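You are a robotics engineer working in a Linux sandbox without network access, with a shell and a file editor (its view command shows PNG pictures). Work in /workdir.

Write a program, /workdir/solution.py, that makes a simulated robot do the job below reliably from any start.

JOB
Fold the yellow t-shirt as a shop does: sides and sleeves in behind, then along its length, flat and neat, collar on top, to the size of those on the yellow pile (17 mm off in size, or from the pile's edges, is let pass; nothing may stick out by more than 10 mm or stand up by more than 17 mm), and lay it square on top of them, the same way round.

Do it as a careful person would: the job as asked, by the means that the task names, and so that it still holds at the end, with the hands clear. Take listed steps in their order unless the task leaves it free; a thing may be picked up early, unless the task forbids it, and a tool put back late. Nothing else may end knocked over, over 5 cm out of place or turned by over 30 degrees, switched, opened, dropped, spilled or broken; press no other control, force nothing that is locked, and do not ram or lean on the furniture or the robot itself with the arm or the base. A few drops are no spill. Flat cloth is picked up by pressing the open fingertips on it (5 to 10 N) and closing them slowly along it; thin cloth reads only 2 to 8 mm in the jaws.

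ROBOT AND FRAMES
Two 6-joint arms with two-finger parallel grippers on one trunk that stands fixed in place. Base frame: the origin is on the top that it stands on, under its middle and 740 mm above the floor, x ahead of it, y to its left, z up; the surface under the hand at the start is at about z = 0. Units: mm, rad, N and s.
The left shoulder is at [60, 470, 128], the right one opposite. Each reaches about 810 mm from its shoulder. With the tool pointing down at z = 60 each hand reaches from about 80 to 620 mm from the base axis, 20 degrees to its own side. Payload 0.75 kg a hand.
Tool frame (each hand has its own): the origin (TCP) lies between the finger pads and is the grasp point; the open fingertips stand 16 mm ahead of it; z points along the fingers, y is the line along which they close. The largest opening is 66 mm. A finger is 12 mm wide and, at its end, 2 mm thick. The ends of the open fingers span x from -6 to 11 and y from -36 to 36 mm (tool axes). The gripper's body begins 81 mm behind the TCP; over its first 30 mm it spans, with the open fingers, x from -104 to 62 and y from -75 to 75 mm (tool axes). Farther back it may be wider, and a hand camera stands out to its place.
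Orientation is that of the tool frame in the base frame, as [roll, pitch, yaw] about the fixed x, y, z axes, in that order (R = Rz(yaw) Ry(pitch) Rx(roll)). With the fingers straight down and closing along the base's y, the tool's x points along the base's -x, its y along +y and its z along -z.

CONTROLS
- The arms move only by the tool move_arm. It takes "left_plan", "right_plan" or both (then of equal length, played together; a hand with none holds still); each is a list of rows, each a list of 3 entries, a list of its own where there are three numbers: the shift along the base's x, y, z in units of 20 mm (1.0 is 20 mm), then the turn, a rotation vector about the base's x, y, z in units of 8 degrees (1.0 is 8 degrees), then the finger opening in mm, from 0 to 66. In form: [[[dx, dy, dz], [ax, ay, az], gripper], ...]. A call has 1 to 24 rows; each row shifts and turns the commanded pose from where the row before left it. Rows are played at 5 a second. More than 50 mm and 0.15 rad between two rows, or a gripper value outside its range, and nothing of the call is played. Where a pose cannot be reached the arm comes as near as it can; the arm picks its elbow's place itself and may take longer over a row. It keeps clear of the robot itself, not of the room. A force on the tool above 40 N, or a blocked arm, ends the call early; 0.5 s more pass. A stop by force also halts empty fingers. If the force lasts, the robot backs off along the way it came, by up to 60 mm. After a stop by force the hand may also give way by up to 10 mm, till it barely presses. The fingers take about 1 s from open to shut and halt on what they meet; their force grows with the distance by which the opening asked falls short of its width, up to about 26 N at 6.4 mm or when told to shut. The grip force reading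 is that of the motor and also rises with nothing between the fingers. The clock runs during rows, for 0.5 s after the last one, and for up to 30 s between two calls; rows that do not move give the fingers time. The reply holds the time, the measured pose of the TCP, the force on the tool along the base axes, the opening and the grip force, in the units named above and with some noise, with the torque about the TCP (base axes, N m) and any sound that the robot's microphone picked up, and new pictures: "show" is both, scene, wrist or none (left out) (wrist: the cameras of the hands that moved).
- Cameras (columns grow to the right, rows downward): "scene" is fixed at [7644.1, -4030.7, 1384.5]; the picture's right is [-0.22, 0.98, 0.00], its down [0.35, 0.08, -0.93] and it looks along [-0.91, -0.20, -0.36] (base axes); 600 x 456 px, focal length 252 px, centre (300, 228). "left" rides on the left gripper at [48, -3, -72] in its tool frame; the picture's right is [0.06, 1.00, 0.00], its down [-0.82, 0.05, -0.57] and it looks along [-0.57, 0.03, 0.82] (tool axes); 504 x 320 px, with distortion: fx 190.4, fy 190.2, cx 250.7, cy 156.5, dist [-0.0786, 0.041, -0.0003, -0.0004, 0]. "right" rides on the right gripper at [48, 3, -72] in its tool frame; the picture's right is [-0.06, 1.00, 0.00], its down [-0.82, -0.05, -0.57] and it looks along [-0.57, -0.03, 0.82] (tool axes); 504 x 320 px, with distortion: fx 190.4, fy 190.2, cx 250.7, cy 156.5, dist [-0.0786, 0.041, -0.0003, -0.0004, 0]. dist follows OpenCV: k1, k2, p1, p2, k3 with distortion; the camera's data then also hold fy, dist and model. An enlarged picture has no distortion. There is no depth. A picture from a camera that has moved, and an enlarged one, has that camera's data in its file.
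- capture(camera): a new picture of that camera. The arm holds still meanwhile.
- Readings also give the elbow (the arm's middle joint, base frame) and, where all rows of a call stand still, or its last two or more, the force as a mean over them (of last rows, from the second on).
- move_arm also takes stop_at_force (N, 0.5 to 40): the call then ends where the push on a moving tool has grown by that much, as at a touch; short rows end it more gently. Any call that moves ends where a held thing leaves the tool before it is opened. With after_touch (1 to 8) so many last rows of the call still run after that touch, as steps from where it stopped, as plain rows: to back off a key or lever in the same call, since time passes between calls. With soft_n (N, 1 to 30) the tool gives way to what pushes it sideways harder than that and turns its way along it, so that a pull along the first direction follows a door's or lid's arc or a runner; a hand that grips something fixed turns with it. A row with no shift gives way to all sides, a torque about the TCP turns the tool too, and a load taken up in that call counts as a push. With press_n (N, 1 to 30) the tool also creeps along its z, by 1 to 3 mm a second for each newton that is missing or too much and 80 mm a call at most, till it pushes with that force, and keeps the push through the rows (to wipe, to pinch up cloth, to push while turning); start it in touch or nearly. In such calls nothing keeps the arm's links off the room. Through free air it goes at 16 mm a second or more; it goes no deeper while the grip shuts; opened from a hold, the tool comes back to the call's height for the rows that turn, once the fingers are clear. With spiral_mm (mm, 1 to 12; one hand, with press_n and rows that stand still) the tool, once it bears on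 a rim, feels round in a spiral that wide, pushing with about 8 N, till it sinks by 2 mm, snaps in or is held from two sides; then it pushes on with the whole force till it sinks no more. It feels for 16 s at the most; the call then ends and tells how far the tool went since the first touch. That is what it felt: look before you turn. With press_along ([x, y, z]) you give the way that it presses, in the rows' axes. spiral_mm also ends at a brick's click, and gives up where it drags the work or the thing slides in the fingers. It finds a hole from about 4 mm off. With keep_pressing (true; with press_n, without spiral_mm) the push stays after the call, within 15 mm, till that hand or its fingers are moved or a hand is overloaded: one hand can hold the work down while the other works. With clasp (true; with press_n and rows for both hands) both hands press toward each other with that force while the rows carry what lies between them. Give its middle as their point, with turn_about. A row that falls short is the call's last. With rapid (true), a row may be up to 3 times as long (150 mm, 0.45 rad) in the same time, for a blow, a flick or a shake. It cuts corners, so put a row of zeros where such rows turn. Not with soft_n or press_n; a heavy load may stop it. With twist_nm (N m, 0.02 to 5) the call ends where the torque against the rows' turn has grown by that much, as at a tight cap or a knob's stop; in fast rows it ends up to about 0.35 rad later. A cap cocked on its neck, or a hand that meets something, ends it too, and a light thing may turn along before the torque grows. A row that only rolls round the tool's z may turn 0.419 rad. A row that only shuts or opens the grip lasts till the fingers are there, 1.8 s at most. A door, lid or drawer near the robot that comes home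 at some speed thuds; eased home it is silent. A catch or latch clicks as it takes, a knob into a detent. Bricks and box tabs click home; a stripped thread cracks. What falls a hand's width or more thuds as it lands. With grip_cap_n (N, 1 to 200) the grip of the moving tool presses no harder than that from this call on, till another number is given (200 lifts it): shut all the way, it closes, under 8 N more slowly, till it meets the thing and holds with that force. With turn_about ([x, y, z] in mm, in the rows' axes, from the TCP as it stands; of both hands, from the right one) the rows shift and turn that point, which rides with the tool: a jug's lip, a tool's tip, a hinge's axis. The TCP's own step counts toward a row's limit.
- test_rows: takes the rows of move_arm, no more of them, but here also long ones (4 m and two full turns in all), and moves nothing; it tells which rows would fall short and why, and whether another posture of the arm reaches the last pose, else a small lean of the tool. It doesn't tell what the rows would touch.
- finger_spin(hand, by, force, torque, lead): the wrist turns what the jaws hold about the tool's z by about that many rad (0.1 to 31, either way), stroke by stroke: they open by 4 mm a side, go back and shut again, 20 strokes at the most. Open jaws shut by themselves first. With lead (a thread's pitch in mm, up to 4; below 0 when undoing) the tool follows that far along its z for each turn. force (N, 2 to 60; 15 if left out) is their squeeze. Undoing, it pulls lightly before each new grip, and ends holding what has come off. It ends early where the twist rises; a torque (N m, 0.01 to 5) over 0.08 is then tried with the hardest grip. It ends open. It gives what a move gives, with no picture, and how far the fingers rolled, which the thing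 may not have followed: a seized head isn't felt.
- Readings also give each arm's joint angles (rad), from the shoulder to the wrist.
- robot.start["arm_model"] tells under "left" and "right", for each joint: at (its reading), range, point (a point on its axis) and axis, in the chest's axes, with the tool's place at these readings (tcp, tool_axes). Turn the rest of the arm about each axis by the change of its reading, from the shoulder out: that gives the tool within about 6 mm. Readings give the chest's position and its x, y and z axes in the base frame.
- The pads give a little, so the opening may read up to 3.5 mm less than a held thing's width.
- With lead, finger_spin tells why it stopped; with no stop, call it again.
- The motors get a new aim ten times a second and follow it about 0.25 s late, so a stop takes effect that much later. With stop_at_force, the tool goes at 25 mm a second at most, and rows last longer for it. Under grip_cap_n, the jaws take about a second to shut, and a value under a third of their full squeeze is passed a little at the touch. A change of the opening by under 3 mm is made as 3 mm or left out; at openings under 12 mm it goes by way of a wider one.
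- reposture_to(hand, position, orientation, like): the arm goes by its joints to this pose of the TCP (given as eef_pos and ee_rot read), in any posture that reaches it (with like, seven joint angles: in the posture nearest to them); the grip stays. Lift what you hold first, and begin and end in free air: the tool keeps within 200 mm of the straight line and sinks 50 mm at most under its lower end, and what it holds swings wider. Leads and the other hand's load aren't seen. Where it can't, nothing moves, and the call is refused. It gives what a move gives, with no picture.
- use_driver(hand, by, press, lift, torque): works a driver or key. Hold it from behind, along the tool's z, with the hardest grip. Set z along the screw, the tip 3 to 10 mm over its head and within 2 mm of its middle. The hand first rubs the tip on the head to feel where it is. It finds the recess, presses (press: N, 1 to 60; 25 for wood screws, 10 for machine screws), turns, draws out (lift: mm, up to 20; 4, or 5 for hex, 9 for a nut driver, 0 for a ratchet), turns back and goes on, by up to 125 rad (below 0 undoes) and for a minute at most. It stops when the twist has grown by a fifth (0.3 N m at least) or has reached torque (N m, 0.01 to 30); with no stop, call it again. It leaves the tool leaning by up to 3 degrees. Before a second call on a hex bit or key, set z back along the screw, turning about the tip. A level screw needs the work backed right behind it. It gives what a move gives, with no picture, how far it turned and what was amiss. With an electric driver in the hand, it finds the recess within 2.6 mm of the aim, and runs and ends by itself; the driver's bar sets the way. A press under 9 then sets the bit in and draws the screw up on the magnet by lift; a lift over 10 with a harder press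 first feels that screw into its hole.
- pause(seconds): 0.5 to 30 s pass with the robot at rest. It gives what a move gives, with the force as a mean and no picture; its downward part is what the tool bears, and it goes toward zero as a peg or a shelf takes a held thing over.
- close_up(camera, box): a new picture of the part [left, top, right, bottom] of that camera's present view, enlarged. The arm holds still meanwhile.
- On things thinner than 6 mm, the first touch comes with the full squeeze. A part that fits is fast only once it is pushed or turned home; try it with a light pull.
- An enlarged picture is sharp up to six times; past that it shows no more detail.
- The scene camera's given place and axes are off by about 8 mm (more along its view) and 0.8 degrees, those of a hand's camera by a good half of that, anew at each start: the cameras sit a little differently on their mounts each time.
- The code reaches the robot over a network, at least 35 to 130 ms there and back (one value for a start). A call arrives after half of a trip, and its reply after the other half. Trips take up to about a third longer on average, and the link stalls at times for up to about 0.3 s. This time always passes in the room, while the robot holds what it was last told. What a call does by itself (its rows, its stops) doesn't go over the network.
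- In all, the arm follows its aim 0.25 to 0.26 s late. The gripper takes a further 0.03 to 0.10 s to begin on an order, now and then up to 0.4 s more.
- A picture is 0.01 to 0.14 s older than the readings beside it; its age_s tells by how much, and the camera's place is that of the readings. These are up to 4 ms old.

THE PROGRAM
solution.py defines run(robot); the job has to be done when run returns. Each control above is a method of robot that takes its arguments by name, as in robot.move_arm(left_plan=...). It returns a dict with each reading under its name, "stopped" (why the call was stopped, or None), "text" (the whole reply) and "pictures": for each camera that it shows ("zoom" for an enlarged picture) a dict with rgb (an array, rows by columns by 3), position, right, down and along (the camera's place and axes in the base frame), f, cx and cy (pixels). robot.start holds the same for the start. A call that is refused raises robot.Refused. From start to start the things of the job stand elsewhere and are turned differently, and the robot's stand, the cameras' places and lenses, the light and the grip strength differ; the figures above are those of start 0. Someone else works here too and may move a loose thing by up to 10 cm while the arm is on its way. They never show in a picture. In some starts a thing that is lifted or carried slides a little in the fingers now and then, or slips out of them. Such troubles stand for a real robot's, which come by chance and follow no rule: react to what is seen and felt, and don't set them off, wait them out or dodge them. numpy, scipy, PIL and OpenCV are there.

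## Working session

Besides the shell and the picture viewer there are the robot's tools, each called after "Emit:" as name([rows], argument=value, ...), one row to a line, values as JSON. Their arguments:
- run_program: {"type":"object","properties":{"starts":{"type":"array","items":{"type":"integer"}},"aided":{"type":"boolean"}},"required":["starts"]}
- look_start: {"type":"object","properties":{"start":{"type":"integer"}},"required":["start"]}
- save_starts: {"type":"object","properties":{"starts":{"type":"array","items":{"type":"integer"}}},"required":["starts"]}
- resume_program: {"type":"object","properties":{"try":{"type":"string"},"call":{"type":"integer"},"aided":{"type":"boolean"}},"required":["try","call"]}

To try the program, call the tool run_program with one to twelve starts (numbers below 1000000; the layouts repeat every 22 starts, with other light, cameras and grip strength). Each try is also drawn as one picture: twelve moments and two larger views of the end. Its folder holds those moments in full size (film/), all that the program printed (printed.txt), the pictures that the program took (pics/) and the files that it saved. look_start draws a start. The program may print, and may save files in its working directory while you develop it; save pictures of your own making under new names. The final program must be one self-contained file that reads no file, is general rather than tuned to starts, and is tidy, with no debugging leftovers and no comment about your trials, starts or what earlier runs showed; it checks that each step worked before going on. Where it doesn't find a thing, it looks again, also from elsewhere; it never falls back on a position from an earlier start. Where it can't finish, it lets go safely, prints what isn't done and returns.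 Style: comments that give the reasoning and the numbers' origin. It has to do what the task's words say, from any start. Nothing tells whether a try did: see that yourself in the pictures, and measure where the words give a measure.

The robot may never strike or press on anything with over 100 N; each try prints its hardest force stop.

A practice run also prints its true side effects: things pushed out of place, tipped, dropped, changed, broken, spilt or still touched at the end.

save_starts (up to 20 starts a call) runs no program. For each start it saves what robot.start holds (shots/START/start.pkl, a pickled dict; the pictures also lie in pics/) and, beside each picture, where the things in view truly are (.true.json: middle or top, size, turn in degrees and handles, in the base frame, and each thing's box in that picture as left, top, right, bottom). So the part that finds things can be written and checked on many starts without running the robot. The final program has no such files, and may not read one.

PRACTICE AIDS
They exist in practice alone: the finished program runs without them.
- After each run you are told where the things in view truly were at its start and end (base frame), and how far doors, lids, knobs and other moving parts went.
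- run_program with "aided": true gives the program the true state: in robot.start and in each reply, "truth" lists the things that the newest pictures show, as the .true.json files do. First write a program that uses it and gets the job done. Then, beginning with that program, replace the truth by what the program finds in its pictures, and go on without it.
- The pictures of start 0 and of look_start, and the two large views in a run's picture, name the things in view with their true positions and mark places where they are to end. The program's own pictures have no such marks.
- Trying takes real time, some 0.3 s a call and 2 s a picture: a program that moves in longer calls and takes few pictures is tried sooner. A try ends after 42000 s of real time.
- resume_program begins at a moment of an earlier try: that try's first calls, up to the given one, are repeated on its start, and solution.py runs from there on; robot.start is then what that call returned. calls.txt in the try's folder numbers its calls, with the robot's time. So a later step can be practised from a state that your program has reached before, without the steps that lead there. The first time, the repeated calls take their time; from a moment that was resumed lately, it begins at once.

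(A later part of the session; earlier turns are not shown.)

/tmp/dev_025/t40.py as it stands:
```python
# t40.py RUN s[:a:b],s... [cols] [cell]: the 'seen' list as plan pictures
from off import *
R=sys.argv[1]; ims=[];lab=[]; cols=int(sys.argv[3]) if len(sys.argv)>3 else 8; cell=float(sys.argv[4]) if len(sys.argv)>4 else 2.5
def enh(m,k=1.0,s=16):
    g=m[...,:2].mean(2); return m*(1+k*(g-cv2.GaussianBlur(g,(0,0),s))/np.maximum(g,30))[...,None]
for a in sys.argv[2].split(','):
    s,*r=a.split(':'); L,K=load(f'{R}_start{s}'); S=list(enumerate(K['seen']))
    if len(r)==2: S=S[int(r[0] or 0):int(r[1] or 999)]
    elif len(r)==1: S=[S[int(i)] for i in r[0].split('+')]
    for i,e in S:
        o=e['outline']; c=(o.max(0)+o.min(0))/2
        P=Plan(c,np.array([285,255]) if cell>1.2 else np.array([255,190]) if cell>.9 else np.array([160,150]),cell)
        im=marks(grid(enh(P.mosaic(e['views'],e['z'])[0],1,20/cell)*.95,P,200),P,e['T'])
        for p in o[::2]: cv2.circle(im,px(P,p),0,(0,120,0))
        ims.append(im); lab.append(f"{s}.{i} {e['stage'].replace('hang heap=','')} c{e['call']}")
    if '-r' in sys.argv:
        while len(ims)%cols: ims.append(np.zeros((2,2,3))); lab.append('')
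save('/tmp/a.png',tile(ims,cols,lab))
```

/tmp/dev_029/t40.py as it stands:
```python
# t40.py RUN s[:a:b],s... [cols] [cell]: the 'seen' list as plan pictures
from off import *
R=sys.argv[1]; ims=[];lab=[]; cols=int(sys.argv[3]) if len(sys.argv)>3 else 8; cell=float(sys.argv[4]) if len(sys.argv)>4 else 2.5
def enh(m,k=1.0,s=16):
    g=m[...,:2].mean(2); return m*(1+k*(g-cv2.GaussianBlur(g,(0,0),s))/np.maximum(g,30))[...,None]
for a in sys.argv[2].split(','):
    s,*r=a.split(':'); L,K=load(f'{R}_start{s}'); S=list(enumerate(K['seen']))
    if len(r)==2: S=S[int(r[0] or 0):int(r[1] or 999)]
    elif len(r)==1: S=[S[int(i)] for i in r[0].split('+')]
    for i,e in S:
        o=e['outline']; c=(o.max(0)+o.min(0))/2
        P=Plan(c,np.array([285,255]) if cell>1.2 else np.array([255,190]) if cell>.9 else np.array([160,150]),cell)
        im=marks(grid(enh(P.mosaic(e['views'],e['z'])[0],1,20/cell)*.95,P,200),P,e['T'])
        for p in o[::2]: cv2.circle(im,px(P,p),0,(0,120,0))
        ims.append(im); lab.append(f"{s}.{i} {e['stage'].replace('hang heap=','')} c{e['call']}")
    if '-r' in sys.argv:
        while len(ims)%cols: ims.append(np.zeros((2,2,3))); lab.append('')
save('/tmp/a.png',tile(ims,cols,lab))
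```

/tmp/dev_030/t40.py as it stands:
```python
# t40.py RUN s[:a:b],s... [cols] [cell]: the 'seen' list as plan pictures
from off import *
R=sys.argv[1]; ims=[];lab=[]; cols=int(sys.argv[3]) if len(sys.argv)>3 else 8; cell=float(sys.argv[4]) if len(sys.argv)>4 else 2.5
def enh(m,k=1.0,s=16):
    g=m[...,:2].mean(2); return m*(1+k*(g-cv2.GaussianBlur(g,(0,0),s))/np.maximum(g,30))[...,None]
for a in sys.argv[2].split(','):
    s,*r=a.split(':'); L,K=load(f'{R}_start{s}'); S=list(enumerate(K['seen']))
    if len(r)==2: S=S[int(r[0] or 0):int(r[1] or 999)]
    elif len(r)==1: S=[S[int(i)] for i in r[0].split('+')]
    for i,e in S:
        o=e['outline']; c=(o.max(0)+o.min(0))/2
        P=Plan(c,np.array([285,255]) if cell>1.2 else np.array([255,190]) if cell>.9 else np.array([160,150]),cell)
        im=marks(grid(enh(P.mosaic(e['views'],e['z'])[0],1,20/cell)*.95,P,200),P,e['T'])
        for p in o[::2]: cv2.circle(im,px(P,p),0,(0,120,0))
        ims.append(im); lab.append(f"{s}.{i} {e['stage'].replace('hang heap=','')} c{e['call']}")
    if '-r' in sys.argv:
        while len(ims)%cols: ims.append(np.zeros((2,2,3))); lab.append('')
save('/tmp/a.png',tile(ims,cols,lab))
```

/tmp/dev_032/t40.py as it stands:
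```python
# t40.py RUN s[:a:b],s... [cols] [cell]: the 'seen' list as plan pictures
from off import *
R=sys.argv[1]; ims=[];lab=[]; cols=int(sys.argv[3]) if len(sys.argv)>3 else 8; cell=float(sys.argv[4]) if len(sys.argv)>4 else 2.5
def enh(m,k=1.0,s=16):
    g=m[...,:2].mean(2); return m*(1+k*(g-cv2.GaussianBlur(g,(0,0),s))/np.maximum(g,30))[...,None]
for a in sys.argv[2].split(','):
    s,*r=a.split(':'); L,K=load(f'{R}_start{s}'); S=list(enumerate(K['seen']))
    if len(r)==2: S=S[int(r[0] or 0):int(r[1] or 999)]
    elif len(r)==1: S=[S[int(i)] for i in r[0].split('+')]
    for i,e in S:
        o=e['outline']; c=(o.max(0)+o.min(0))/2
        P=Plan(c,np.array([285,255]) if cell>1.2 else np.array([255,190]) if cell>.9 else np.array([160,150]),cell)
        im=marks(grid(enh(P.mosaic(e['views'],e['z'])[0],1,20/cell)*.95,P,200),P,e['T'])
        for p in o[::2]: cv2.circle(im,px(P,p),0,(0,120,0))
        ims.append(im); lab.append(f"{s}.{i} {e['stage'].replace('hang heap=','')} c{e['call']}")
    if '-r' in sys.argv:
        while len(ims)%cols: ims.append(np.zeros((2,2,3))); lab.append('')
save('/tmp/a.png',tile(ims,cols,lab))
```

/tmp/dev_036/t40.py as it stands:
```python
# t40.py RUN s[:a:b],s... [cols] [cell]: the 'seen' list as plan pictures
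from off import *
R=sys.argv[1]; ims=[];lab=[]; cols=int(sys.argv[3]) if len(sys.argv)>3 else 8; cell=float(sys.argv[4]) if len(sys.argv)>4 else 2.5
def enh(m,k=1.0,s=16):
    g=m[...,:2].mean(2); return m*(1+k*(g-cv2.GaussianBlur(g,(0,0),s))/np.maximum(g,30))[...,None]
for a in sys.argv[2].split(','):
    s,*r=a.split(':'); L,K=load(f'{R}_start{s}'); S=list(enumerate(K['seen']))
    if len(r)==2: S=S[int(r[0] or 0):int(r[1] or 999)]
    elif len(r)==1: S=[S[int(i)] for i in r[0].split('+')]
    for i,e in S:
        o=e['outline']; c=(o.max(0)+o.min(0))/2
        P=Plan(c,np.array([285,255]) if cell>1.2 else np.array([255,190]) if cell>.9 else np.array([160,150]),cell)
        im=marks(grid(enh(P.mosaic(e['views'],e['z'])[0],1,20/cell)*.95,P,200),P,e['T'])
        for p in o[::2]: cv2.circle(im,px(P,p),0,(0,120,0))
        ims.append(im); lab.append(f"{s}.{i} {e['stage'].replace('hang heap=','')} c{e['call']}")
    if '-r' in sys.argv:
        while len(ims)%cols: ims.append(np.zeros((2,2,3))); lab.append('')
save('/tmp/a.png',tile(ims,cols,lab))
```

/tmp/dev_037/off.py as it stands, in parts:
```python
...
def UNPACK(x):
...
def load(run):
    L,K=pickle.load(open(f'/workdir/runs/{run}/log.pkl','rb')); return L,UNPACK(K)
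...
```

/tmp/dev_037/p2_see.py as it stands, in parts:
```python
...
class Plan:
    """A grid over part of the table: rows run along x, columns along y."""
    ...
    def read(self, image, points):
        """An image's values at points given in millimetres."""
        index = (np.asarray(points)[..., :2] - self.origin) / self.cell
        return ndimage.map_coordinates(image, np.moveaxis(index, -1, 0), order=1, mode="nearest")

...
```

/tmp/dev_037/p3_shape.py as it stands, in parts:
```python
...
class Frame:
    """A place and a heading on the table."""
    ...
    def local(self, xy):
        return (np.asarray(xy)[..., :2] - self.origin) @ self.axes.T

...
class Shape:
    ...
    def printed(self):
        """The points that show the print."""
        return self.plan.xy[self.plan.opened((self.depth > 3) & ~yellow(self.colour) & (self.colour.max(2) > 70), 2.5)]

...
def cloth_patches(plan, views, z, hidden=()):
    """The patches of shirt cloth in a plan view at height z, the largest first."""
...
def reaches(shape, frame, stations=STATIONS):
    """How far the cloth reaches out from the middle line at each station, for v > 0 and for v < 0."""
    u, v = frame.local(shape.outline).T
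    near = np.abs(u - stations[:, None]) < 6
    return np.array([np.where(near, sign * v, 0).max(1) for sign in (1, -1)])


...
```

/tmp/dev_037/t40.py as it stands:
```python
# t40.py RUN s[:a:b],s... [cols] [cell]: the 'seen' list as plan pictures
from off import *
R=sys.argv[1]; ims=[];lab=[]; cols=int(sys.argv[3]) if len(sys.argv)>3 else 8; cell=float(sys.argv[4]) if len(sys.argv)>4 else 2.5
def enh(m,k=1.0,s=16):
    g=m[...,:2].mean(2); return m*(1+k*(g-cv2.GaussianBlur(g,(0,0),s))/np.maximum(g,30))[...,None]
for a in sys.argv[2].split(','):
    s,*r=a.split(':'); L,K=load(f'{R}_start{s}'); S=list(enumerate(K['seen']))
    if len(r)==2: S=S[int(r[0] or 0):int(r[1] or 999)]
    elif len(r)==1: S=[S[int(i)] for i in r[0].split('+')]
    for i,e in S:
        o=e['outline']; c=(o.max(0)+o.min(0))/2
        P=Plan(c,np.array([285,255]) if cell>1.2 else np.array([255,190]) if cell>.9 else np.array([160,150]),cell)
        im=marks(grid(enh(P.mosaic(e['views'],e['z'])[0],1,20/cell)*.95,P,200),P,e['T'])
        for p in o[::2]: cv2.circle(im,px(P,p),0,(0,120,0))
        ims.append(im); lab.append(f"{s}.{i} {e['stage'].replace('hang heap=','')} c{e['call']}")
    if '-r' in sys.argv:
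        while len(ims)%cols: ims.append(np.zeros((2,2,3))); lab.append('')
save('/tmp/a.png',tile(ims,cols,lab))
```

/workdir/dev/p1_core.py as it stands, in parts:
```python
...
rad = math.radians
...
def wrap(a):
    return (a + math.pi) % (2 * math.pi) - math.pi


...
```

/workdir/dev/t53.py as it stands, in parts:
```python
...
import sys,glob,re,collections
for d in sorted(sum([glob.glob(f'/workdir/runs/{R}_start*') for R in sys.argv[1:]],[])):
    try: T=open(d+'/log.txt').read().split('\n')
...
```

View /tmp/a.png

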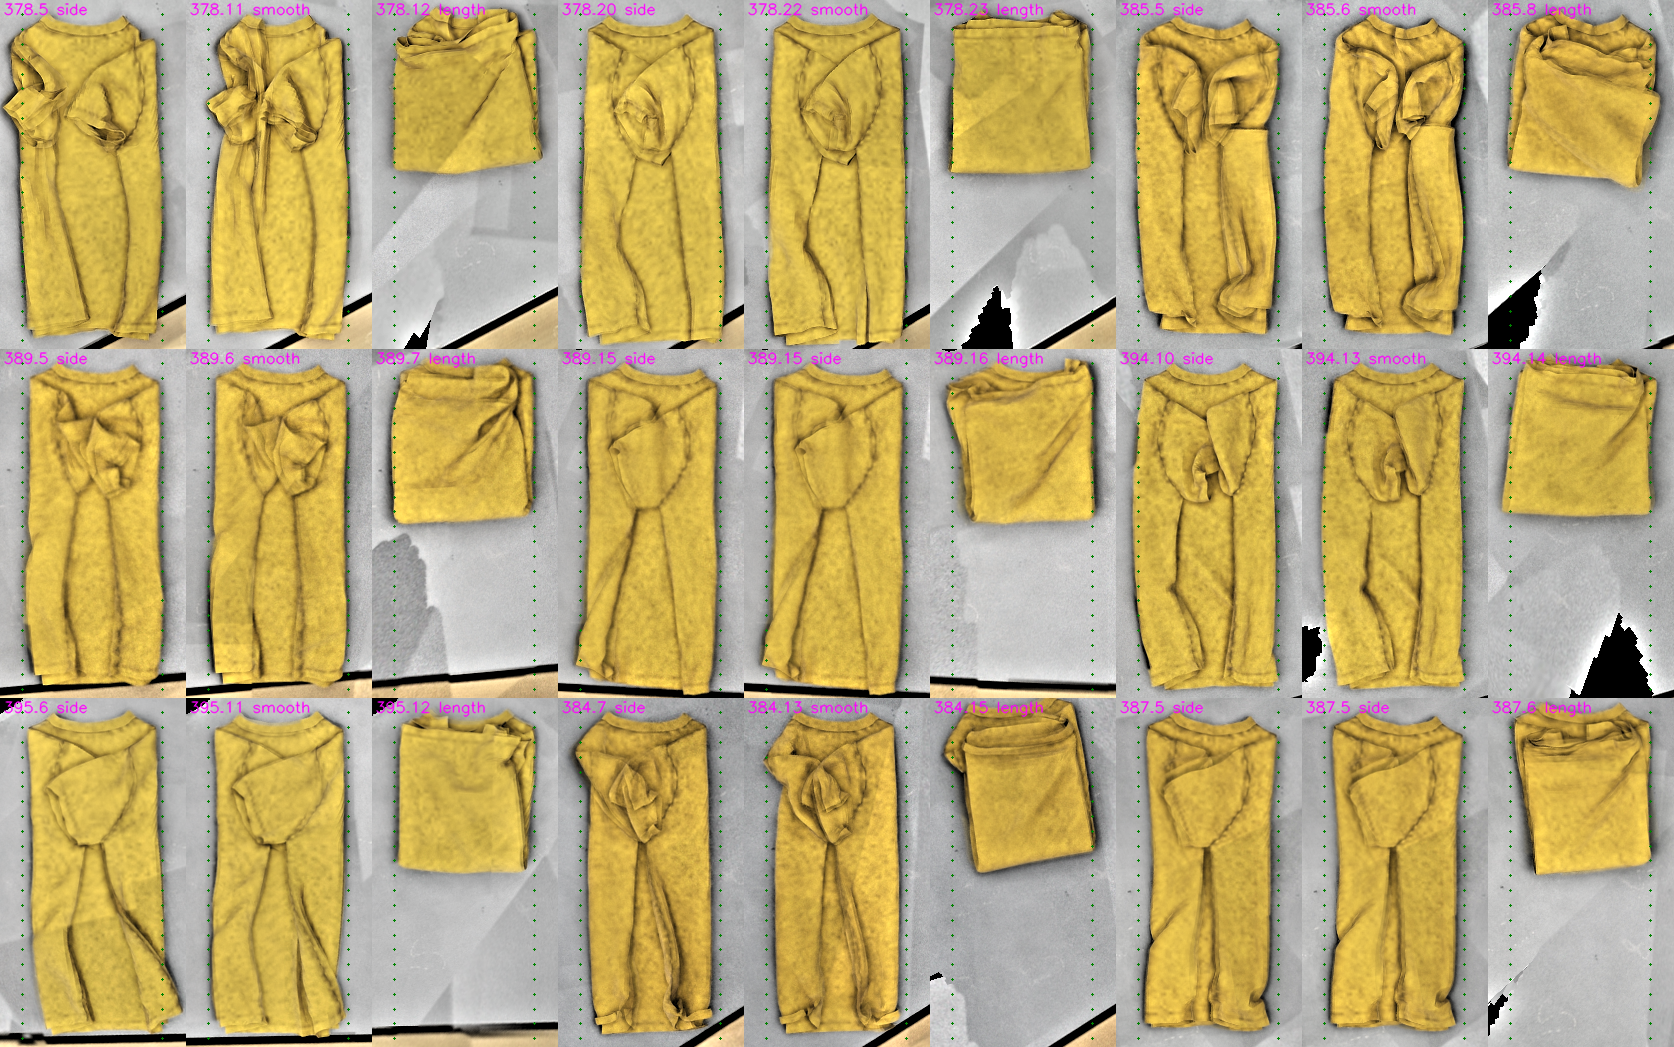

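```bash
cd /workdir/dev; cat t55.py; python3 t55.py 36 2>&1 | tail -50; cat t56.py
```

```text
# skew at laying against what is known before
from off import *
import ast
rows=[]
for d in sorted(glob.glob('/workdir/runs/0[3-9]*_start*')):
    if int(d.split('/')[-1][:3])<int(sys.argv[1]) or not os.path.exists(d+'/log.txt'): continue
    txt=open(d+'/log.txt').read()
    for m in re.finditer(r'^grips .*?^laid[^\n]*',txt,re.S|re.M):
        pre=txt[:m.start()]; b=m[0]
        num=lambda s:[float(x) for x in re.findall(r'-?\d+\.?\d*(?:e-?\d+)?',s)]
        try:
            g=num(b.split('\n')[0]); pk=num(re.findall(r'^packet.*',pre,re.M)[-1]); sn=num(re.findall(r'^seen.*',pre,re.M)[-1])
        except IndexError: continue
        F=Frame(pk[:2],pk[2]); neck=F.local(sn[-3:-1])
        st=pre[pre.rfind('===== stack'):]
        pin={h:F.local(num(re.findall(r"^pinched \{'%s.*"%h,st,re.M)[-1])[:2]) for h in HANDS}
        H=[num(l) for l in re.findall(r'^hang.*',b,re.M)]; l=num(b.split('\n')[-1])
        c=np.array(l[1:9]).reshape(4,2); c=c[np.argsort(c[:,0])]
        off=re.search(r"'off': \(([^)]*)",txt)
        if off and num(off[1])[2]: continue
        tp=re.findall(r'^true pile.*',st,re.M); ep=num(re.findall(r'^pile.*',pre,re.M)[-1])
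        r=[g[0]-g[2],pin['left'][0]-pin['right'][0],(pin['left'][1]+pin['right'][1]-g[1]-g[3])/2,neck[1],math.degrees(wrap(rad(ep[2])-pk[2])),H[0][1]-(H[0][8]+H[0][11])/2,H[0][9]-H[0][12],(H[0][8]+H[0][11])/2,H[1][1],H[-1][7]-H[-1][10],c[:2,1].mean(),c[2:,1].mean(),l[-1]]
        rows.append(r); print(d[-12:].replace('start',''),int(d.split('start')[1])%22,np.round(r).astype(int))
R=np.array(rows); print('du dupinch dv neck0 turn | hangneck dz hangmid neck2 dutips | foldv collarv neck'); print(R.mean(0),R.std(0),sep='\n'); print(np.corrcoef(R.T)[[5,10,11,12]].round(2))
for y in (10,11,12):
  for cols in ([1],[1,2],[1,2,3],[1,2,3,4],[1,2,3,6,7],[5,7]):
    X=np.c_[R[:,cols],np.ones(len(R))]; k=np.linalg.lstsq(X,R[:,y],rcond=None)[0]; print(y,cols,k,(R[:,y]-X@k).std().round(1))
037_352 0 [-14 -12   9  -6  52 -10  -9   1  -2   3   6  -5  -6]
037_357 5 [  1   1   4  11 -14  14  -7  -4  19  -3   0  -2  14]
037_358 6 [-1 -4  7  2  2  8 -1 -1  3  4  6 -6 -3]
037_359 7 [ -3   0   8   8  11  12  -5   0  17   0   6 -10  13]
037_361 9 [ 3  4  4 -1  0  4 -5 -2  3 -3  4 -8  2]
037_365 13 [ 14   7   5  11 -12  42  44  -4  -6  -2  -2   3  17]
037_366 14 [-13 -16  10   4  37   9  -7   2  19   6  -2   8  12]
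037_370 18 [ 1 -2  6  0 41 -4 -5 -2  5  3  2 -6 -2]
037_372 20 [ -6 -12  13  15 -14  16 -14   4  34   0   2 -10  25]
038_375 1 [ -6 -10   6  11   4  18  -5  -2  24   1   5   4  20]
038_376 2 [ -1  -4   7   7  20   1  -4   1  -3   2   4 -26 -11]
038_377 3 [ 6  4  9 10  9  8 -2 -3 12  4  2 -4  7]
038_378 4 [ -7 -10  11  -1  38   6  -4   1  21  -2  -5  11  16]
038_378 4 [ -5  -9  11  -3  43  -6  -3   2  -9   1  -6  -9 -13]
038_382 8 [ -6  -4  11  -2 -24  14  -9   4  20  -1   6   8  14]
038_384 10 [ -3  -1   3  -2  10  -6 -10  -1   5   0   4   0   2]
038_385 11 [  4  -5   6   1  10 -16 -11  -6  -8   6   0 -23 -16]
038_385 11 [-3 -6  4  4  6 11 -5 -2 -2  7  0 -8 -5]
038_387 13 [ -1  -3   8   0 -15  23   2   1   7   3   4  -2   2]
038_389 15 [-10  -8   9   3  34   4  -4   1   4  15  -4   9  12]
038_389 15 [ 10  13   8  17  21   2  -2   2  -4  11   8 -12   9]
038_393 19 [ 4  0  4  8 14 18 -5  0 23  7 12 12 29]
038_394 20 [ -8 -13   8  -2  -6   6  -4   2   9   0   7  -1   5]
038_395 21 [ -2  -5   8  -5  27  -6  -2  -2  -8  19   2 -10 -10]
038_395 21 [-10 -11   8   5  27   4  -4   2  -3  17   2 -12  -3]
du dupinch dv neck0 turn | hangneck dz hangmid neck2 dutips | foldv collarv neck
[-2.65 -4.46  7.57  2.5  12.69  5.39 -3.97  0.64  6.49  5.76  1.66 -0.28  6.22]
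[ 5.86  6.16  2.48  5.95 18.86 11.53  8.54  2.45 10.97  6.27  3.98 11.38 12.48]
[[ 0.25  0.03 -0.01  0.47 -0.51  1.    0.53 -0.02  0.48 -0.24  0.22  0.31  0.64]
 [ 0.18  0.18 -0.32  0.26 -0.21  0.22 -0.11 -0.05  0.27 -0.08  1.   -0.13  0.22]
 [-0.16 -0.16  0.09 -0.1  -0.1   0.31  0.03  0.46  0.51  0.04 -0.13  1.    0.72]
 [ 0.03 -0.07  0.02  0.49 -0.27  0.64  0.08  0.35  0.82 -0.11  0.22  0.72  1.  ]]
10 [1] [0.12 2.19] 3.9
10 [1, 2] [ 0.05 -0.47  5.43] 3.8
10 [1, 2, 3] [ 0.02 -0.45  0.14  4.78] 3.7
10 [1, 2, 3, 4] [-0.01 -0.45  0.13 -0.03  5.18] 3.6
10 [1, 2, 3, 6, 7] [ 0.08 -0.53  0.17 -0.12  0.17  5.05] 3.5
10 [5, 7] [ 0.08 -0.08  1.3 ] 3.9
11 [1] [-0.29 -1.57] 11.2
11 [1, 2] [-0.26  0.19 -2.89] 11.2
11 [1, 2, 3] [-0.24  0.17 -0.11 -2.37] 11.2
11 [1, 2, 3, 4] [-0.32  0.15 -0.14 -0.1  -1.26] 11.1
11 [1, 2, 3, 6, 7] [-0.12 -0.63 -0.12  0.25  2.5   3.65] 9.8
11 [5, 7] [ 0.31  2.17 -3.35] 9.4
12 [1] [-0.13  5.62] 12.4
12 [1, 2] [-0.13  0.    5.6 ] 12.4
12 [1, 2, 3] [-0.38  0.17  1.13  0.35] 10.6
12 [1, 2, 3, 4] [-0.53  0.13  1.08 -0.17  2.35] 10.1
12 [1, 2, 3, 6, 7] [-0.23 -0.61  1.14  0.15  2.41  6.04] 9.3
12 [5, 7] [0.7  1.87 1.26] 8.4
from off import *
ims=[]
for s in sys.argv[2].split(','):
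    d=f'/workdir/runs/{sys.argv[1]}_start{s}'; t=open(d+'/log.txt').read(); L=pickle.load(open(d+'/log.pkl','rb'))[0]
    ns=[int(m[1])+1 for m in re.finditer(r'^#(\d+)[^\n]*\nhang \[',t,re.M)]
    caps=[i+1 for i,l in enumerate(L) if l[0] in('capture','close_up')]; P=sorted(glob.glob(d+'/pics/*.png'))
    print(len(caps),len(P))
    for n in ns[-3:]: ims.append(cv2.imread(P[caps.index(n)-len(caps)])[...,::-1])
save('/tmp/a.png',tile(ims,3))
```

```bash
cd /workdir/dev; python3 t56.py 038 376,378,393,395; for s in 376 378 393 395 382 384 387 389; do echo $s; grep "^hang \[" ../runs/038_start$s/log.txt | sed 's/\.0//g; s/,//g'; done
```

```text
199 202
639 642
209 212
602 605
376
hang [[173 2] [135 -7]] 24 [6.8 7] [[132 58 212] [135 -56 216]]
hang [[122 -3] [15 -7]] 55 [6.8 7.2] [[-51 61 106] [-49 -58 110]]
hang [[104 -6] [-6 -8]] 65 [6.8 7.2] [[-75 61 81] [-77 -58 79]]
378
hang [[188 7] [140 -7]] 30 [7.3 7.6] [[135 64 211] [135 -62 215]]
hang [[132 21] [22 -5]] 62 [7.3 7.6] [[-48 68 104] [-50 -63 109]]
hang [[117 19] [3 -6]] 76 [7.3 7.6] [[-71 65 81] [-69 -64 79]]
hang [[177 -4] [140 -7]] 31 [6.3 7.3] [[135 60 210] [133 -57 213]]
hang [[118 -9] [12 -8]] 59 [6.3 7.3] [[-50 61 108] [-51 -58 111]]
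hang [[104 -10] [-6 -8]] 64 [6.6 7.3] [[-75 61 78] [-76 -59 79]]
393
hang [[172 19] [136 -6]] 17 [6.5 7.5] [[137 59 213] [139 -58 218]]
hang [[120 23] [20 -3]] 43 [6.5 7.5] [[-47 61 106] [-54 -60 108]]
hang [[111 25] [-3 -1]] 61 [6.5 7.5] [[-74 61 79] [-81 -60 78]]
395
hang [[174 -8] [135 -5]] 28 [6.8 7.2] [[136 57 213] [136 -61 215]]
hang [[116 -8] [7 -3]] 59 [6.8 7.2] [[-36 62 105] [-51 -59 110]]
hang [[103 -10] [-8 -3]] 65 [6.8 7.2] [[-57 61 84] [-76 -59 78]]
hang [[172 6] [142 -3]] 20 [7.2 7.2] [[140 61 219] [139 -57 223]]
hang [[124 -3] [19 -6]] 41 [7.2 7.2] [[-36 61 106] [-54 -61 106]]
hang [[115 1] [-3 -1]] 59 [7.2 7.2] [[-60 63 84] [-77 -58 80]]
382
hang [[163 18] [133 -2]] 28 [7.2 6.8] [[125 59 212] [134 -52 221]]
hang [[117 20] [11 -3]] 53 [7.2 6.8] [[-55 63 107] [-52 -60 110]]
hang [[106 17] [-9 -4]] 65 [7.2 6.8] [[-79 63 81] [-78 -57 78]]
384
hang [[143 -7] [130 -8]] 27 [7 7] [[130 63 206] [134 -65 216]]
hang [[117 5] [8 -4]] 56 [7 7] [[-50 68 104] [-49 -66 109]]
hang [[100 6] [-11 -3]] 64 [7 7] [[-75 66 81] [-75 -64 78]]
387
hang [[127 24] [115 -2]] 37 [7 7.1] [[101 50 226] [113 -48 224]]
hang [[127 7] [15 -6]] 50 [6.9 7.1] [[-59 55 102] [-56 -52 113]]
hang [[113 5] [-3 -5]] 64 [6.9 7.1] [[-79 55 82] [-82 -49 78]]
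389
hang [[174 5] [141 -4]] 16 [6.5 7] [[137 59 209] [130 -57 213]]
hang [[131 4] [24 -4]] 51 [6.5 7] [[-36 62 110] [-50 -61 114]]
hang [[122 8] [7 0]] 67 [6.5 7] [[-60 64 81] [-75 -58 77]]
hang [[177 4] [136 -10]] 24 [6.5 7.4] [[134 59 209] [135 -56 211]]
hang [[128 -4] [18 -14]] 52 [6.5 7.4] [[-32 60 109] [-50 -64 111]]
hang [[106 8] [-6 -8]] 66 [6.5 7.4] [[-64 64 76] [-75 -61 78]]
```

View /tmp/a.png

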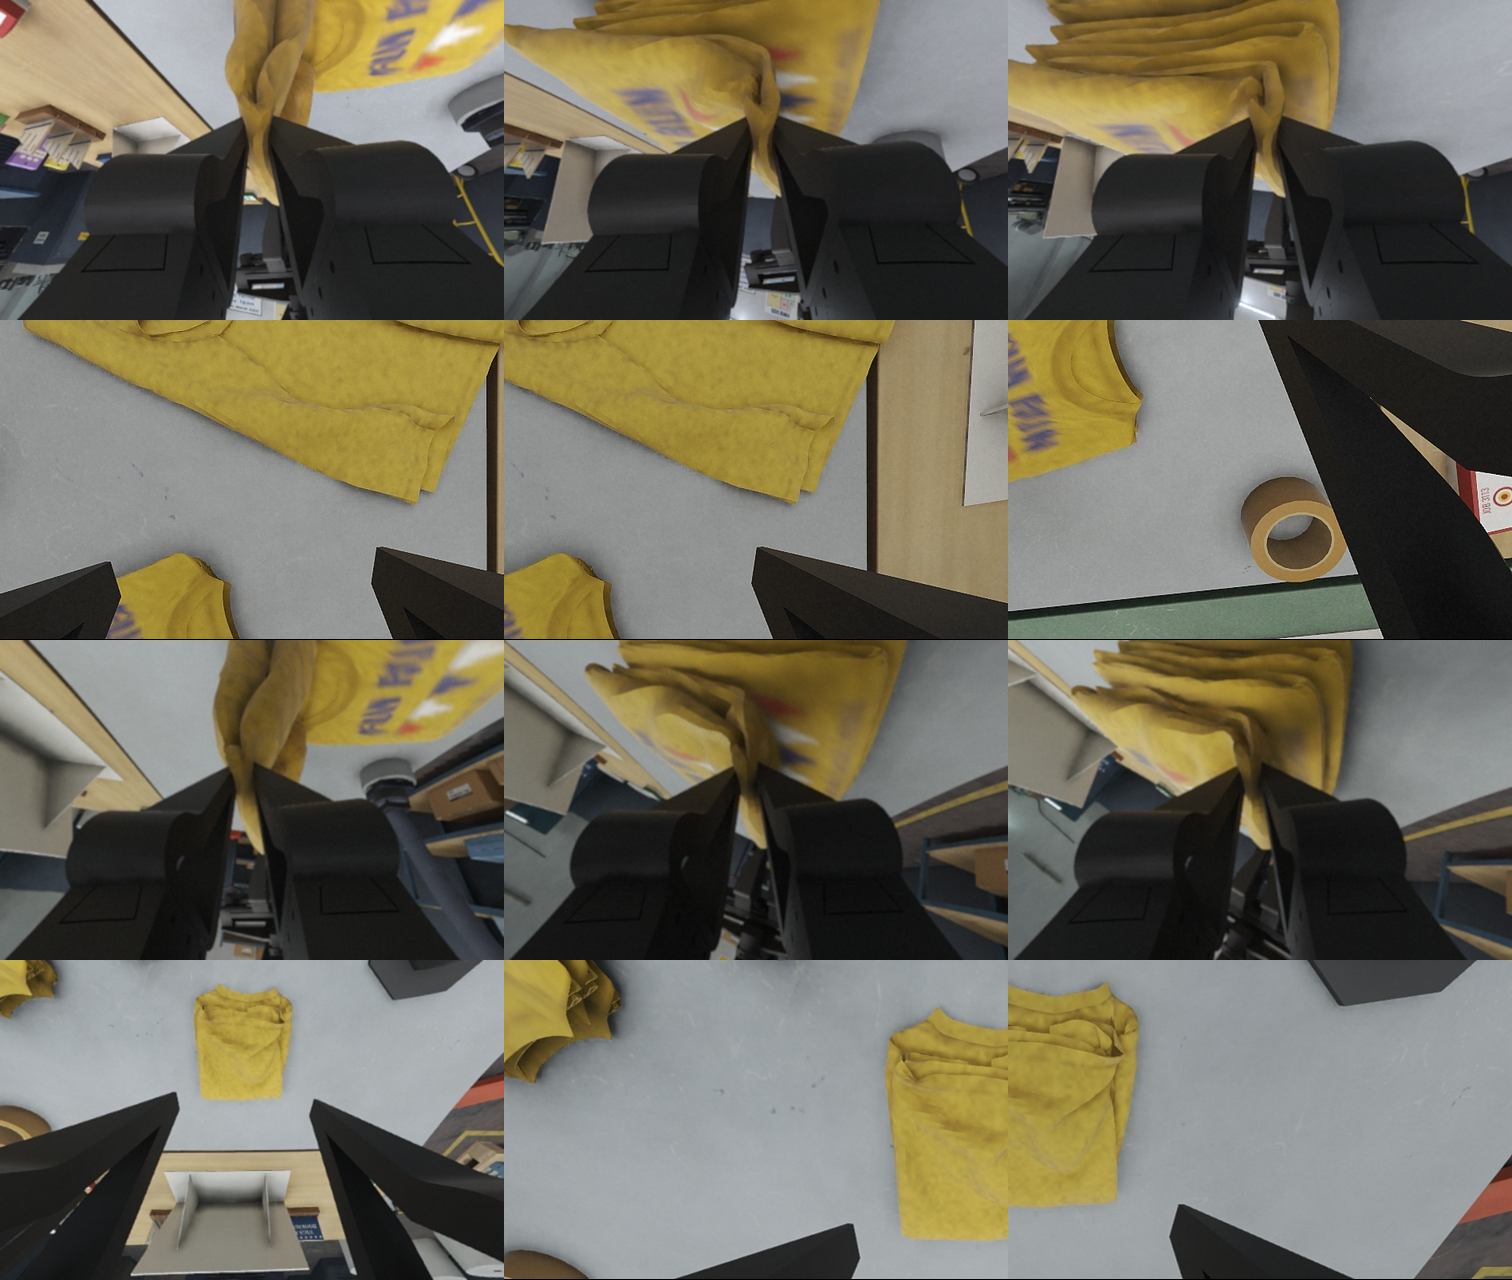

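```bash
cd /workdir/dev; cat > t59.py <<'EOF'
# skew and widths of each first lay in the true pile frame
from off import *
rows=[]
for R in sys.argv[1:]:
  rr=[]
  for d in sorted(glob.glob(f'/workdir/runs/{R}_start*')):
    K=pickle.load(open(d+'/log.pkl','rb'))[1]; T=open(d+'/log.txt').read().split('\n'); k=0; fresh=False
    num=lambda s:[float(x) for x in re.findall(r'-?\d+\.?\d*(?:e-?\d+)?',s)]
    for l in T:
        if l.startswith('pile '): ep=num(l)
        if l.startswith('packet'): pk=num(l.split('[')[-1])
        if l.startswith('grips'): fresh=True
        if l.startswith('lies ['):
            if fresh:
                t=K.get('pile_T') or K['bare_T']; F=Frame(t['centre'][:2],rad(t['yaw']+90)) if t else Frame(ep[:2],rad(ep[2])); vs=UNPACK(K[f'lie{k}'])
                sh=cloth_patches(Plan(F.origin,190,1.5),vs,72)[0]; o=F.local(sh.outline); st=np.linspace(o[:,0].min()+30,o[:,0].max()-50,4); r=reaches(sh,F,st)
                sk=np.polyval(np.polyfit(st,(r[0]-r[1])/2,1),[-85,75])
                row=np.r_[sk,F.local(sh.printed()).mean(0),o[:,0].min(),o[:,0].max(),r.sum(0),F.local(ep[:2]),math.degrees(wrap(rad(ep[2])-F.angle))]
                rr.append(row); print(d[-12:].replace('start',''),'skew',*row[:2].round(),'ink',*row[2:4].round(),'ends',*row[4:6].round(),'w',row[6:10].round(),'was',np.array(pk[::-1]),'pile err',row[10:].round(1))
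            fresh=False; k+=1
  print(np.mean(rr,0).round(1),np.std(rr,0).round(1),sep='\n')
EOF
python3 t59.py 036 037 038 | sed 's/\.0 / /g; s/\. / /g'
```

```text
036_331 skew 3 1 ink -13 13 ends -121 117 w [176 188 198 201.] was [185 187 187 187 182.] pile err [-6.3  2.1 -0.5]
036_332 skew -0 -18 ink 12 -11 ends -118 127 w [184 188 197 199.] was [192 191 193 192 192.] pile err [ 1.2 -1.6  0.6]
036_333 skew -5 -4 ink -7 -3 ends -120 120 w [174 178 188 188.] was [174 173 178 183 185.] pile err [ 4.6 -1  -0.1]
036_334 skew -0 4 ink 12 -1 ends -106 118 w [176 180 194 202.] was [184 185 192 196 194.] pile err [-3   1.7  0.8]
036_338 skew 7 9 ink -2 9 ends -117 116 w [184 189 192 192.] was [186 185 188 192 188.] pile err [ 1   2.4 -0.9]
036_340 skew 1 2 ink -9 9 ends -115 118 w [180 186 193 199.] was [182 183 190 191 185.] pile err [1.7 0.9 0 ]
036_340 skew 1 -2 ink -0 -11 ends -111 121 w [179 181 186 199.] was [186 183 187 193 195.] pile err [1.6 0.3 0.7]
036_341 skew -3 -9 ink -19 -3 ends -121 110 w [189 187 192 198.] was [186 184 183 184 190.] pile err [-1.3 -1.2  0 ]
036_342 skew 11 12 ink 9 27 ends -114 129 w [187 192 192 187.] was [180 181 182 182 187.] pile err [ 6.1  1.9 -0.8]
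036_345 skew 5 1 ink -8 10 ends -120 115 w [199 194 201 199.] was [193 188 192 195 193.] pile err [-5.2  3   0.9]
036_346 skew 1 21 ink 7 27 ends -109 125 w [175 158 194 198.] was [174 179 185 186 187.] pile err [7.7 6.4 1.1]
036_349 skew 14 14 ink 7 25 ends -106 122 w [176 182 194 192.] was [175 179 186 199 201.] pile err [2.8 6.1 0.5]
036_351 skew 5 4 ink 6 4 ends -120 123 w [188 187 190 186.] was [189 183 185 191 190.] pile err [2.7 1.1 0.7]
[   3     2.6   -0.4    7.3 -115.2  120   182   183.8  193.1  195.4    1     1.7    0.2]
[ 5.2  9.7  9.7 12.7  5.5  5   7.1  8.8  3.9  5.4  4   2.4  0.6]
037_352 skew 2 -3 ink -3 -1 ends -110 120 w [176 178 184 190.] was [179 180 179 180 178.] pile err [3.8 0  0.6]
037_357 skew 2 -5 ink -6 8 ends -107 122 w [191 184 186 180.] was [198 190 186 183 166.] pile err [ 3.6 -1   0.2]
037_358 skew 7 -5 ink 4 5 ends -112 118 w [187 188 192 187.] was [191 184 180 181 168.] pile err [ 2.1  4.1 -0.5]
037_359 skew 1 -2 ink 1 9 ends -113 123 w [176 180 188 193.] was [174 182 182 184 185.] pile err [3.9 0.6 0 ]
037_361 skew 6 -1 ink -20 6 ends -123 109 w [189 183 190 187.] was [183 182 181 181 176.] pile err [-3.8  2.9  0.5]
037_365 skew 3 -1 ink -8 10 ends -125 119 w [190 201 205 191.] was [190 189 183 181 157.] pile err [-4   1  -0.2]
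037_366 skew 1 5 ink -4 6 ends -121 115 w [196 191 183 185.] was [182 182 181 181 186.] pile err [ 0.3  1.2 -0.1]
037_370 skew 2 -3 ink -13 4 ends -116 117 w [181 183 185 183.] was [180 177 180 172 171.] pile err [-0.5  4.1  0.4]
037_372 skew -3 -5 ink -11 22 ends -116 111 w [211 210 216 203.] was [201 197 195 191 163.] pile err [-4.8 -0.2  0.2]
[   2.3   -2.5   -6.7    7.6 -116   117.1  188.6  188.7  192.1  188.7    0.1    1.4    0.1]
[ 2.7  3.2  7   6.1  5.9  4.5 10.2 10  10.5  6.2  3.3  1.7  0.3]
038_375 skew 3 0 ink 1 13 ends -122 116 w [176 189 194 198.] was [184 187 189 195 199.] pile err [-4.5  1.1 -0.2]
038_376 skew 1 -13 ink -9 -7 ends -116 119 w [177 177 185 191.] was [176 174 174 179 170.] pile err [ 2.3 -0.2  0.8]
038_377 skew 2 -6 ink -12 8 ends -114 116 w [180 182 192 200.] was [180 179 182 185 186.] pile err [ 4.2 -0.9 -0.3]
038_378 skew -3 3 ink 1 2 ends -110 121 w [196 199 203 183.] was [200 194 194 190 187.] pile err [-3.8  0.5  0.5]
038_378 skew -3 -11 ink -17 -6 ends -118 109 w [188 187 192 197.] was [190 185 184 180 184.] pile err [-3.2  0.3  0.7]
038_382 skew 3 3 ink -12 6 ends -113 118 w [177 187 193 190.] was [172 175 180 180 179.] pile err [ 1   2.4 -0.2]
038_384 skew 5 -4 ink -16 -3 ends -112 119 w [196 194 197 192.] was [198 193 191 184 181.] pile err [2.8 0.6 0.3]
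038_385 skew -0 -8 ink -1 -10 ends -129 128 w [186 192 203 191.] was [182 187 199 188 182.] pile err [-1.5 -1.5  0.6]
038_385 skew -1 -7 ink -19 2 ends -122 110 w [193 182 186 187.] was [188 185 182 179 170.] pile err [-1.8 -0.8  0 ]
038_387 skew 3 -3 ink -14 6 ends -122 112 w [159 166 177 189.] was [158 163 168 178 180.] pile err [-3.4  1.4 -0.1]
038_389 skew 5 8 ink -9 16 ends -114 109 w [195 199 203 203.] was [185 187 191 189 179.] pile err [-6.4  5.6  1.1]
038_389 skew 6 -6 ink -26 12 ends -123 108 w [184 194 201 202.] was [172 177 177 190 196.] pile err [-6   5.3  1.5]
038_393 skew 17 20 ink 6 27 ends -109 117 w [172 179 185 185.] was [178 179 179 182 183.] pile err [1.8 8.4 0.5]
038_394 skew 1 -6 ink -12 -2 ends -107 114 w [201 198 211 212.] was [195 189 187 187.] pile err [-3  -0.2  0 ]
038_395 skew 5 -2 ink -10 -1 ends -114 113 w [172 180 192 192.] was [174 174 178 182 182.] pile err [1.9 0.7 0.6]
038_395 skew 4 -9 ink 1 -6 ends -110 124 w [182 188 196 195.] was [185 184 186 188 177.] pile err [ 2.4 -0.6  1 ]
[   3    -2.6   -9.4    3.6 -115.9  115.7  183.4  187   194.3  194.2   -1.1    1.4    0.4]
[ 4.7  7.9  8.3  9.7  5.9  5.5 10.8  8.7  8.1  7.4  3.3  2.7  0.5]
```

```bash
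cd /workdir/dev; python3 t40.py 038 378:2:6,384:4:8,385:2:6,389:2:6,389:12:16,395:3:7 8 2.4; for s in 378 384 385 389 395; do echo $s; grep -E "^  turn|^flaw" ../runs/038_start$s/log.txt | cut -c1-120 | head -16; done
```

```text
378
flaw 2.9601333333333333 1.9819549 [164.34 250.78] [0. 0.] 54
flaw 0.8622333333333333 0.965547 [201.14 156.75] [165.3  151.87] 0
  turn [('left', -1, 128, 135, 35)]
  turn [('left', 1, 135, 181, -11), ('right', -1, 382, 142, 24)]
  turn [('left', 1, 434, 114, 52)]
flaw 4.081683333333333 2.1296935 [238.07 213.11] [0. 0.] 81
flaw 2.5248333333333335 1.7299706 [154.96 285.03] [0. 0.] 0
flaw 1.1067333333333333 0.6134029 [159.39 206.29] [138.64 154.88] 0
flaw -0.20306666666666667 0.62812823 [217.06 240.95] [148.35 167.02] 0
  turn [('left', -1, 131, 216, -46)]
  turn [('left', 1, 124, 194, -24), ('right', -1, 403, 140, 26)]
  turn [('left', 1, 435, 87, 67)]
flaw 2.7130833333333335 1.8192731 [255.75 185.17] [0. 0.] 0
flaw 2.5762833333333335 1.7425189 [156.99 150.23] [83.27 80.07] 0
flaw 0.7426833333333334 1.4202987 [222.34 172.28] [116.27 157.49] 0
384
flaw 3.503433333333333 1.8639061 [181.5  164.89] [0. 0.] 0
flaw 1.7499333333333333 1.9970646 [278.67 120.96] [0. 0.] 0
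flaw 1.0636833333333333 0.83034396 [247.45 209.15] [168.89  74.93] 0
flaw 0.3510333333333333 0.53381675 [207.89 196.44] [180.59 139.09] 0
  turn [('left', -1, 148, 183, -13)]
  turn [('left', 1, 129, 180, -10), ('right', -1, 384, 111, 55)]
  turn [('left', 1, 379, 119, 47)]
flaw 2.5558833333333335 1.8112657 [106.18 143.85] [ 72.97 132.38] 0
flaw 0.8395833333333333 0.9546443 [233.92 230.32] [132.41 122.78] 0
flaw 0.15843333333333334 0.38609153 [219.19 229.6 ] [168.15 152.6 ] 0
  turn [('left', -1, 125, 207, -37)]
  turn [('left', 1, 138, 201, -31), ('right', -1, 403, 123, 43)]
  turn [('left', 1, 422, 116, 50)]
385
flaw 3.136833333333333 2.107728 [ 92.3  308.25] [0. 0.] 13
flaw 0.6984333333333334 0.8374241 [190.14 180.35] [178.37 128.21] 0
  turn [('left', -1, 150, 157, 13)]
  turn [('left', 1, 156, 156, 14), ('right', -1, 386, 121, 45)]
  turn [('left', 1, 374, 128, 38)]
flaw 4.539333333333333 1.8899213 [114.69 121.62] [77.11 45.71] 0
flaw 1.7229333333333334 1.4689088 [232.6 209.9] [0. 0.] 0
flaw 0.5922333333333333 0.75353307 [170.07 205.61] [146.16 149.86] 0
  turn [('left', -1, 138, 184, -14)]
  turn [('left', 1, 156, 148, 22), ('right', -1, 401, 128, 38)]
  turn [('left', 1, 393, 133, 33)]
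389
flaw 3.3711333333333333 1.9602475 [122.17 234.3 ] [0. 0.] 13
flaw 0.5862333333333334 0.43033525 [190.68 193.05] [156.28 144.49] 0
  turn [('left', -1, 131, 158, 12)]
  turn [('left', 1, 137, 170, 0), ('right', -1, 390, 133, 33)]
  turn [('left', 1, 389, 138, 28)]
flaw 2.334783333333333 2.011941 [108.27 168.74] [125.3  108.98] 0
flaw 0.9361833333333334 1.5089562 [243.06 136.2 ] [128.28 161.99] 0
flaw 0.7701333333333333 1.5699673 [241.68 131.29] [133.33 161.47] 0
flaw 0.04293333333333333 0.5138847 [238.74 202.77] [140.34 175.05] 0
  turn [('right', -1, 146, 174, -4)]
  turn [('left', 1, 125, 214, -44), ('right', -1, 391, 104, 62)]
  turn [('left', 1, 432, 83, 67)]
flaw 3.2076333333333333 1.9781413 [128.56 171.82] [77.48  0.  ] 0
395
flaw 3.4891833333333335 1.947943 [190.25 119.4 ] [0. 0.] 13
flaw 1.1773833333333332 1.4791881 [218.64 183.24] [174.  128.3] 0
flaw -0.12596666666666667 0.6973322 [251.19 226.95] [168.44 139.93] 0
  turn [('right', -1, 118, 209, -39)]
  turn [('left', 1, 130, 212, -42), ('right', -1, 389, 123, 43)]
  turn [('left', 1, 407, 92, 67)]
flaw 3.6579333333333333 1.6936661 [282.38 146.12] [0. 0.] 0
flaw 1.6644333333333334 1.1387886 [230.7  186.66] [152.97  37.25] 0
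flaw 0.7248333333333333 2.3283396 [298.8  115.87] [136.6   0. ] 0
flaw 0.11703333333333334 0.44503704 [217.02 225.86] [156.7  167.93] 0
  turn [('left', -1, 132, 194, -24)]
  turn [('left', 1, 128, 201, -31), ('right', -1, 376, 131, 35)]
  turn [('left', 1, 394, 121, 45)]
```

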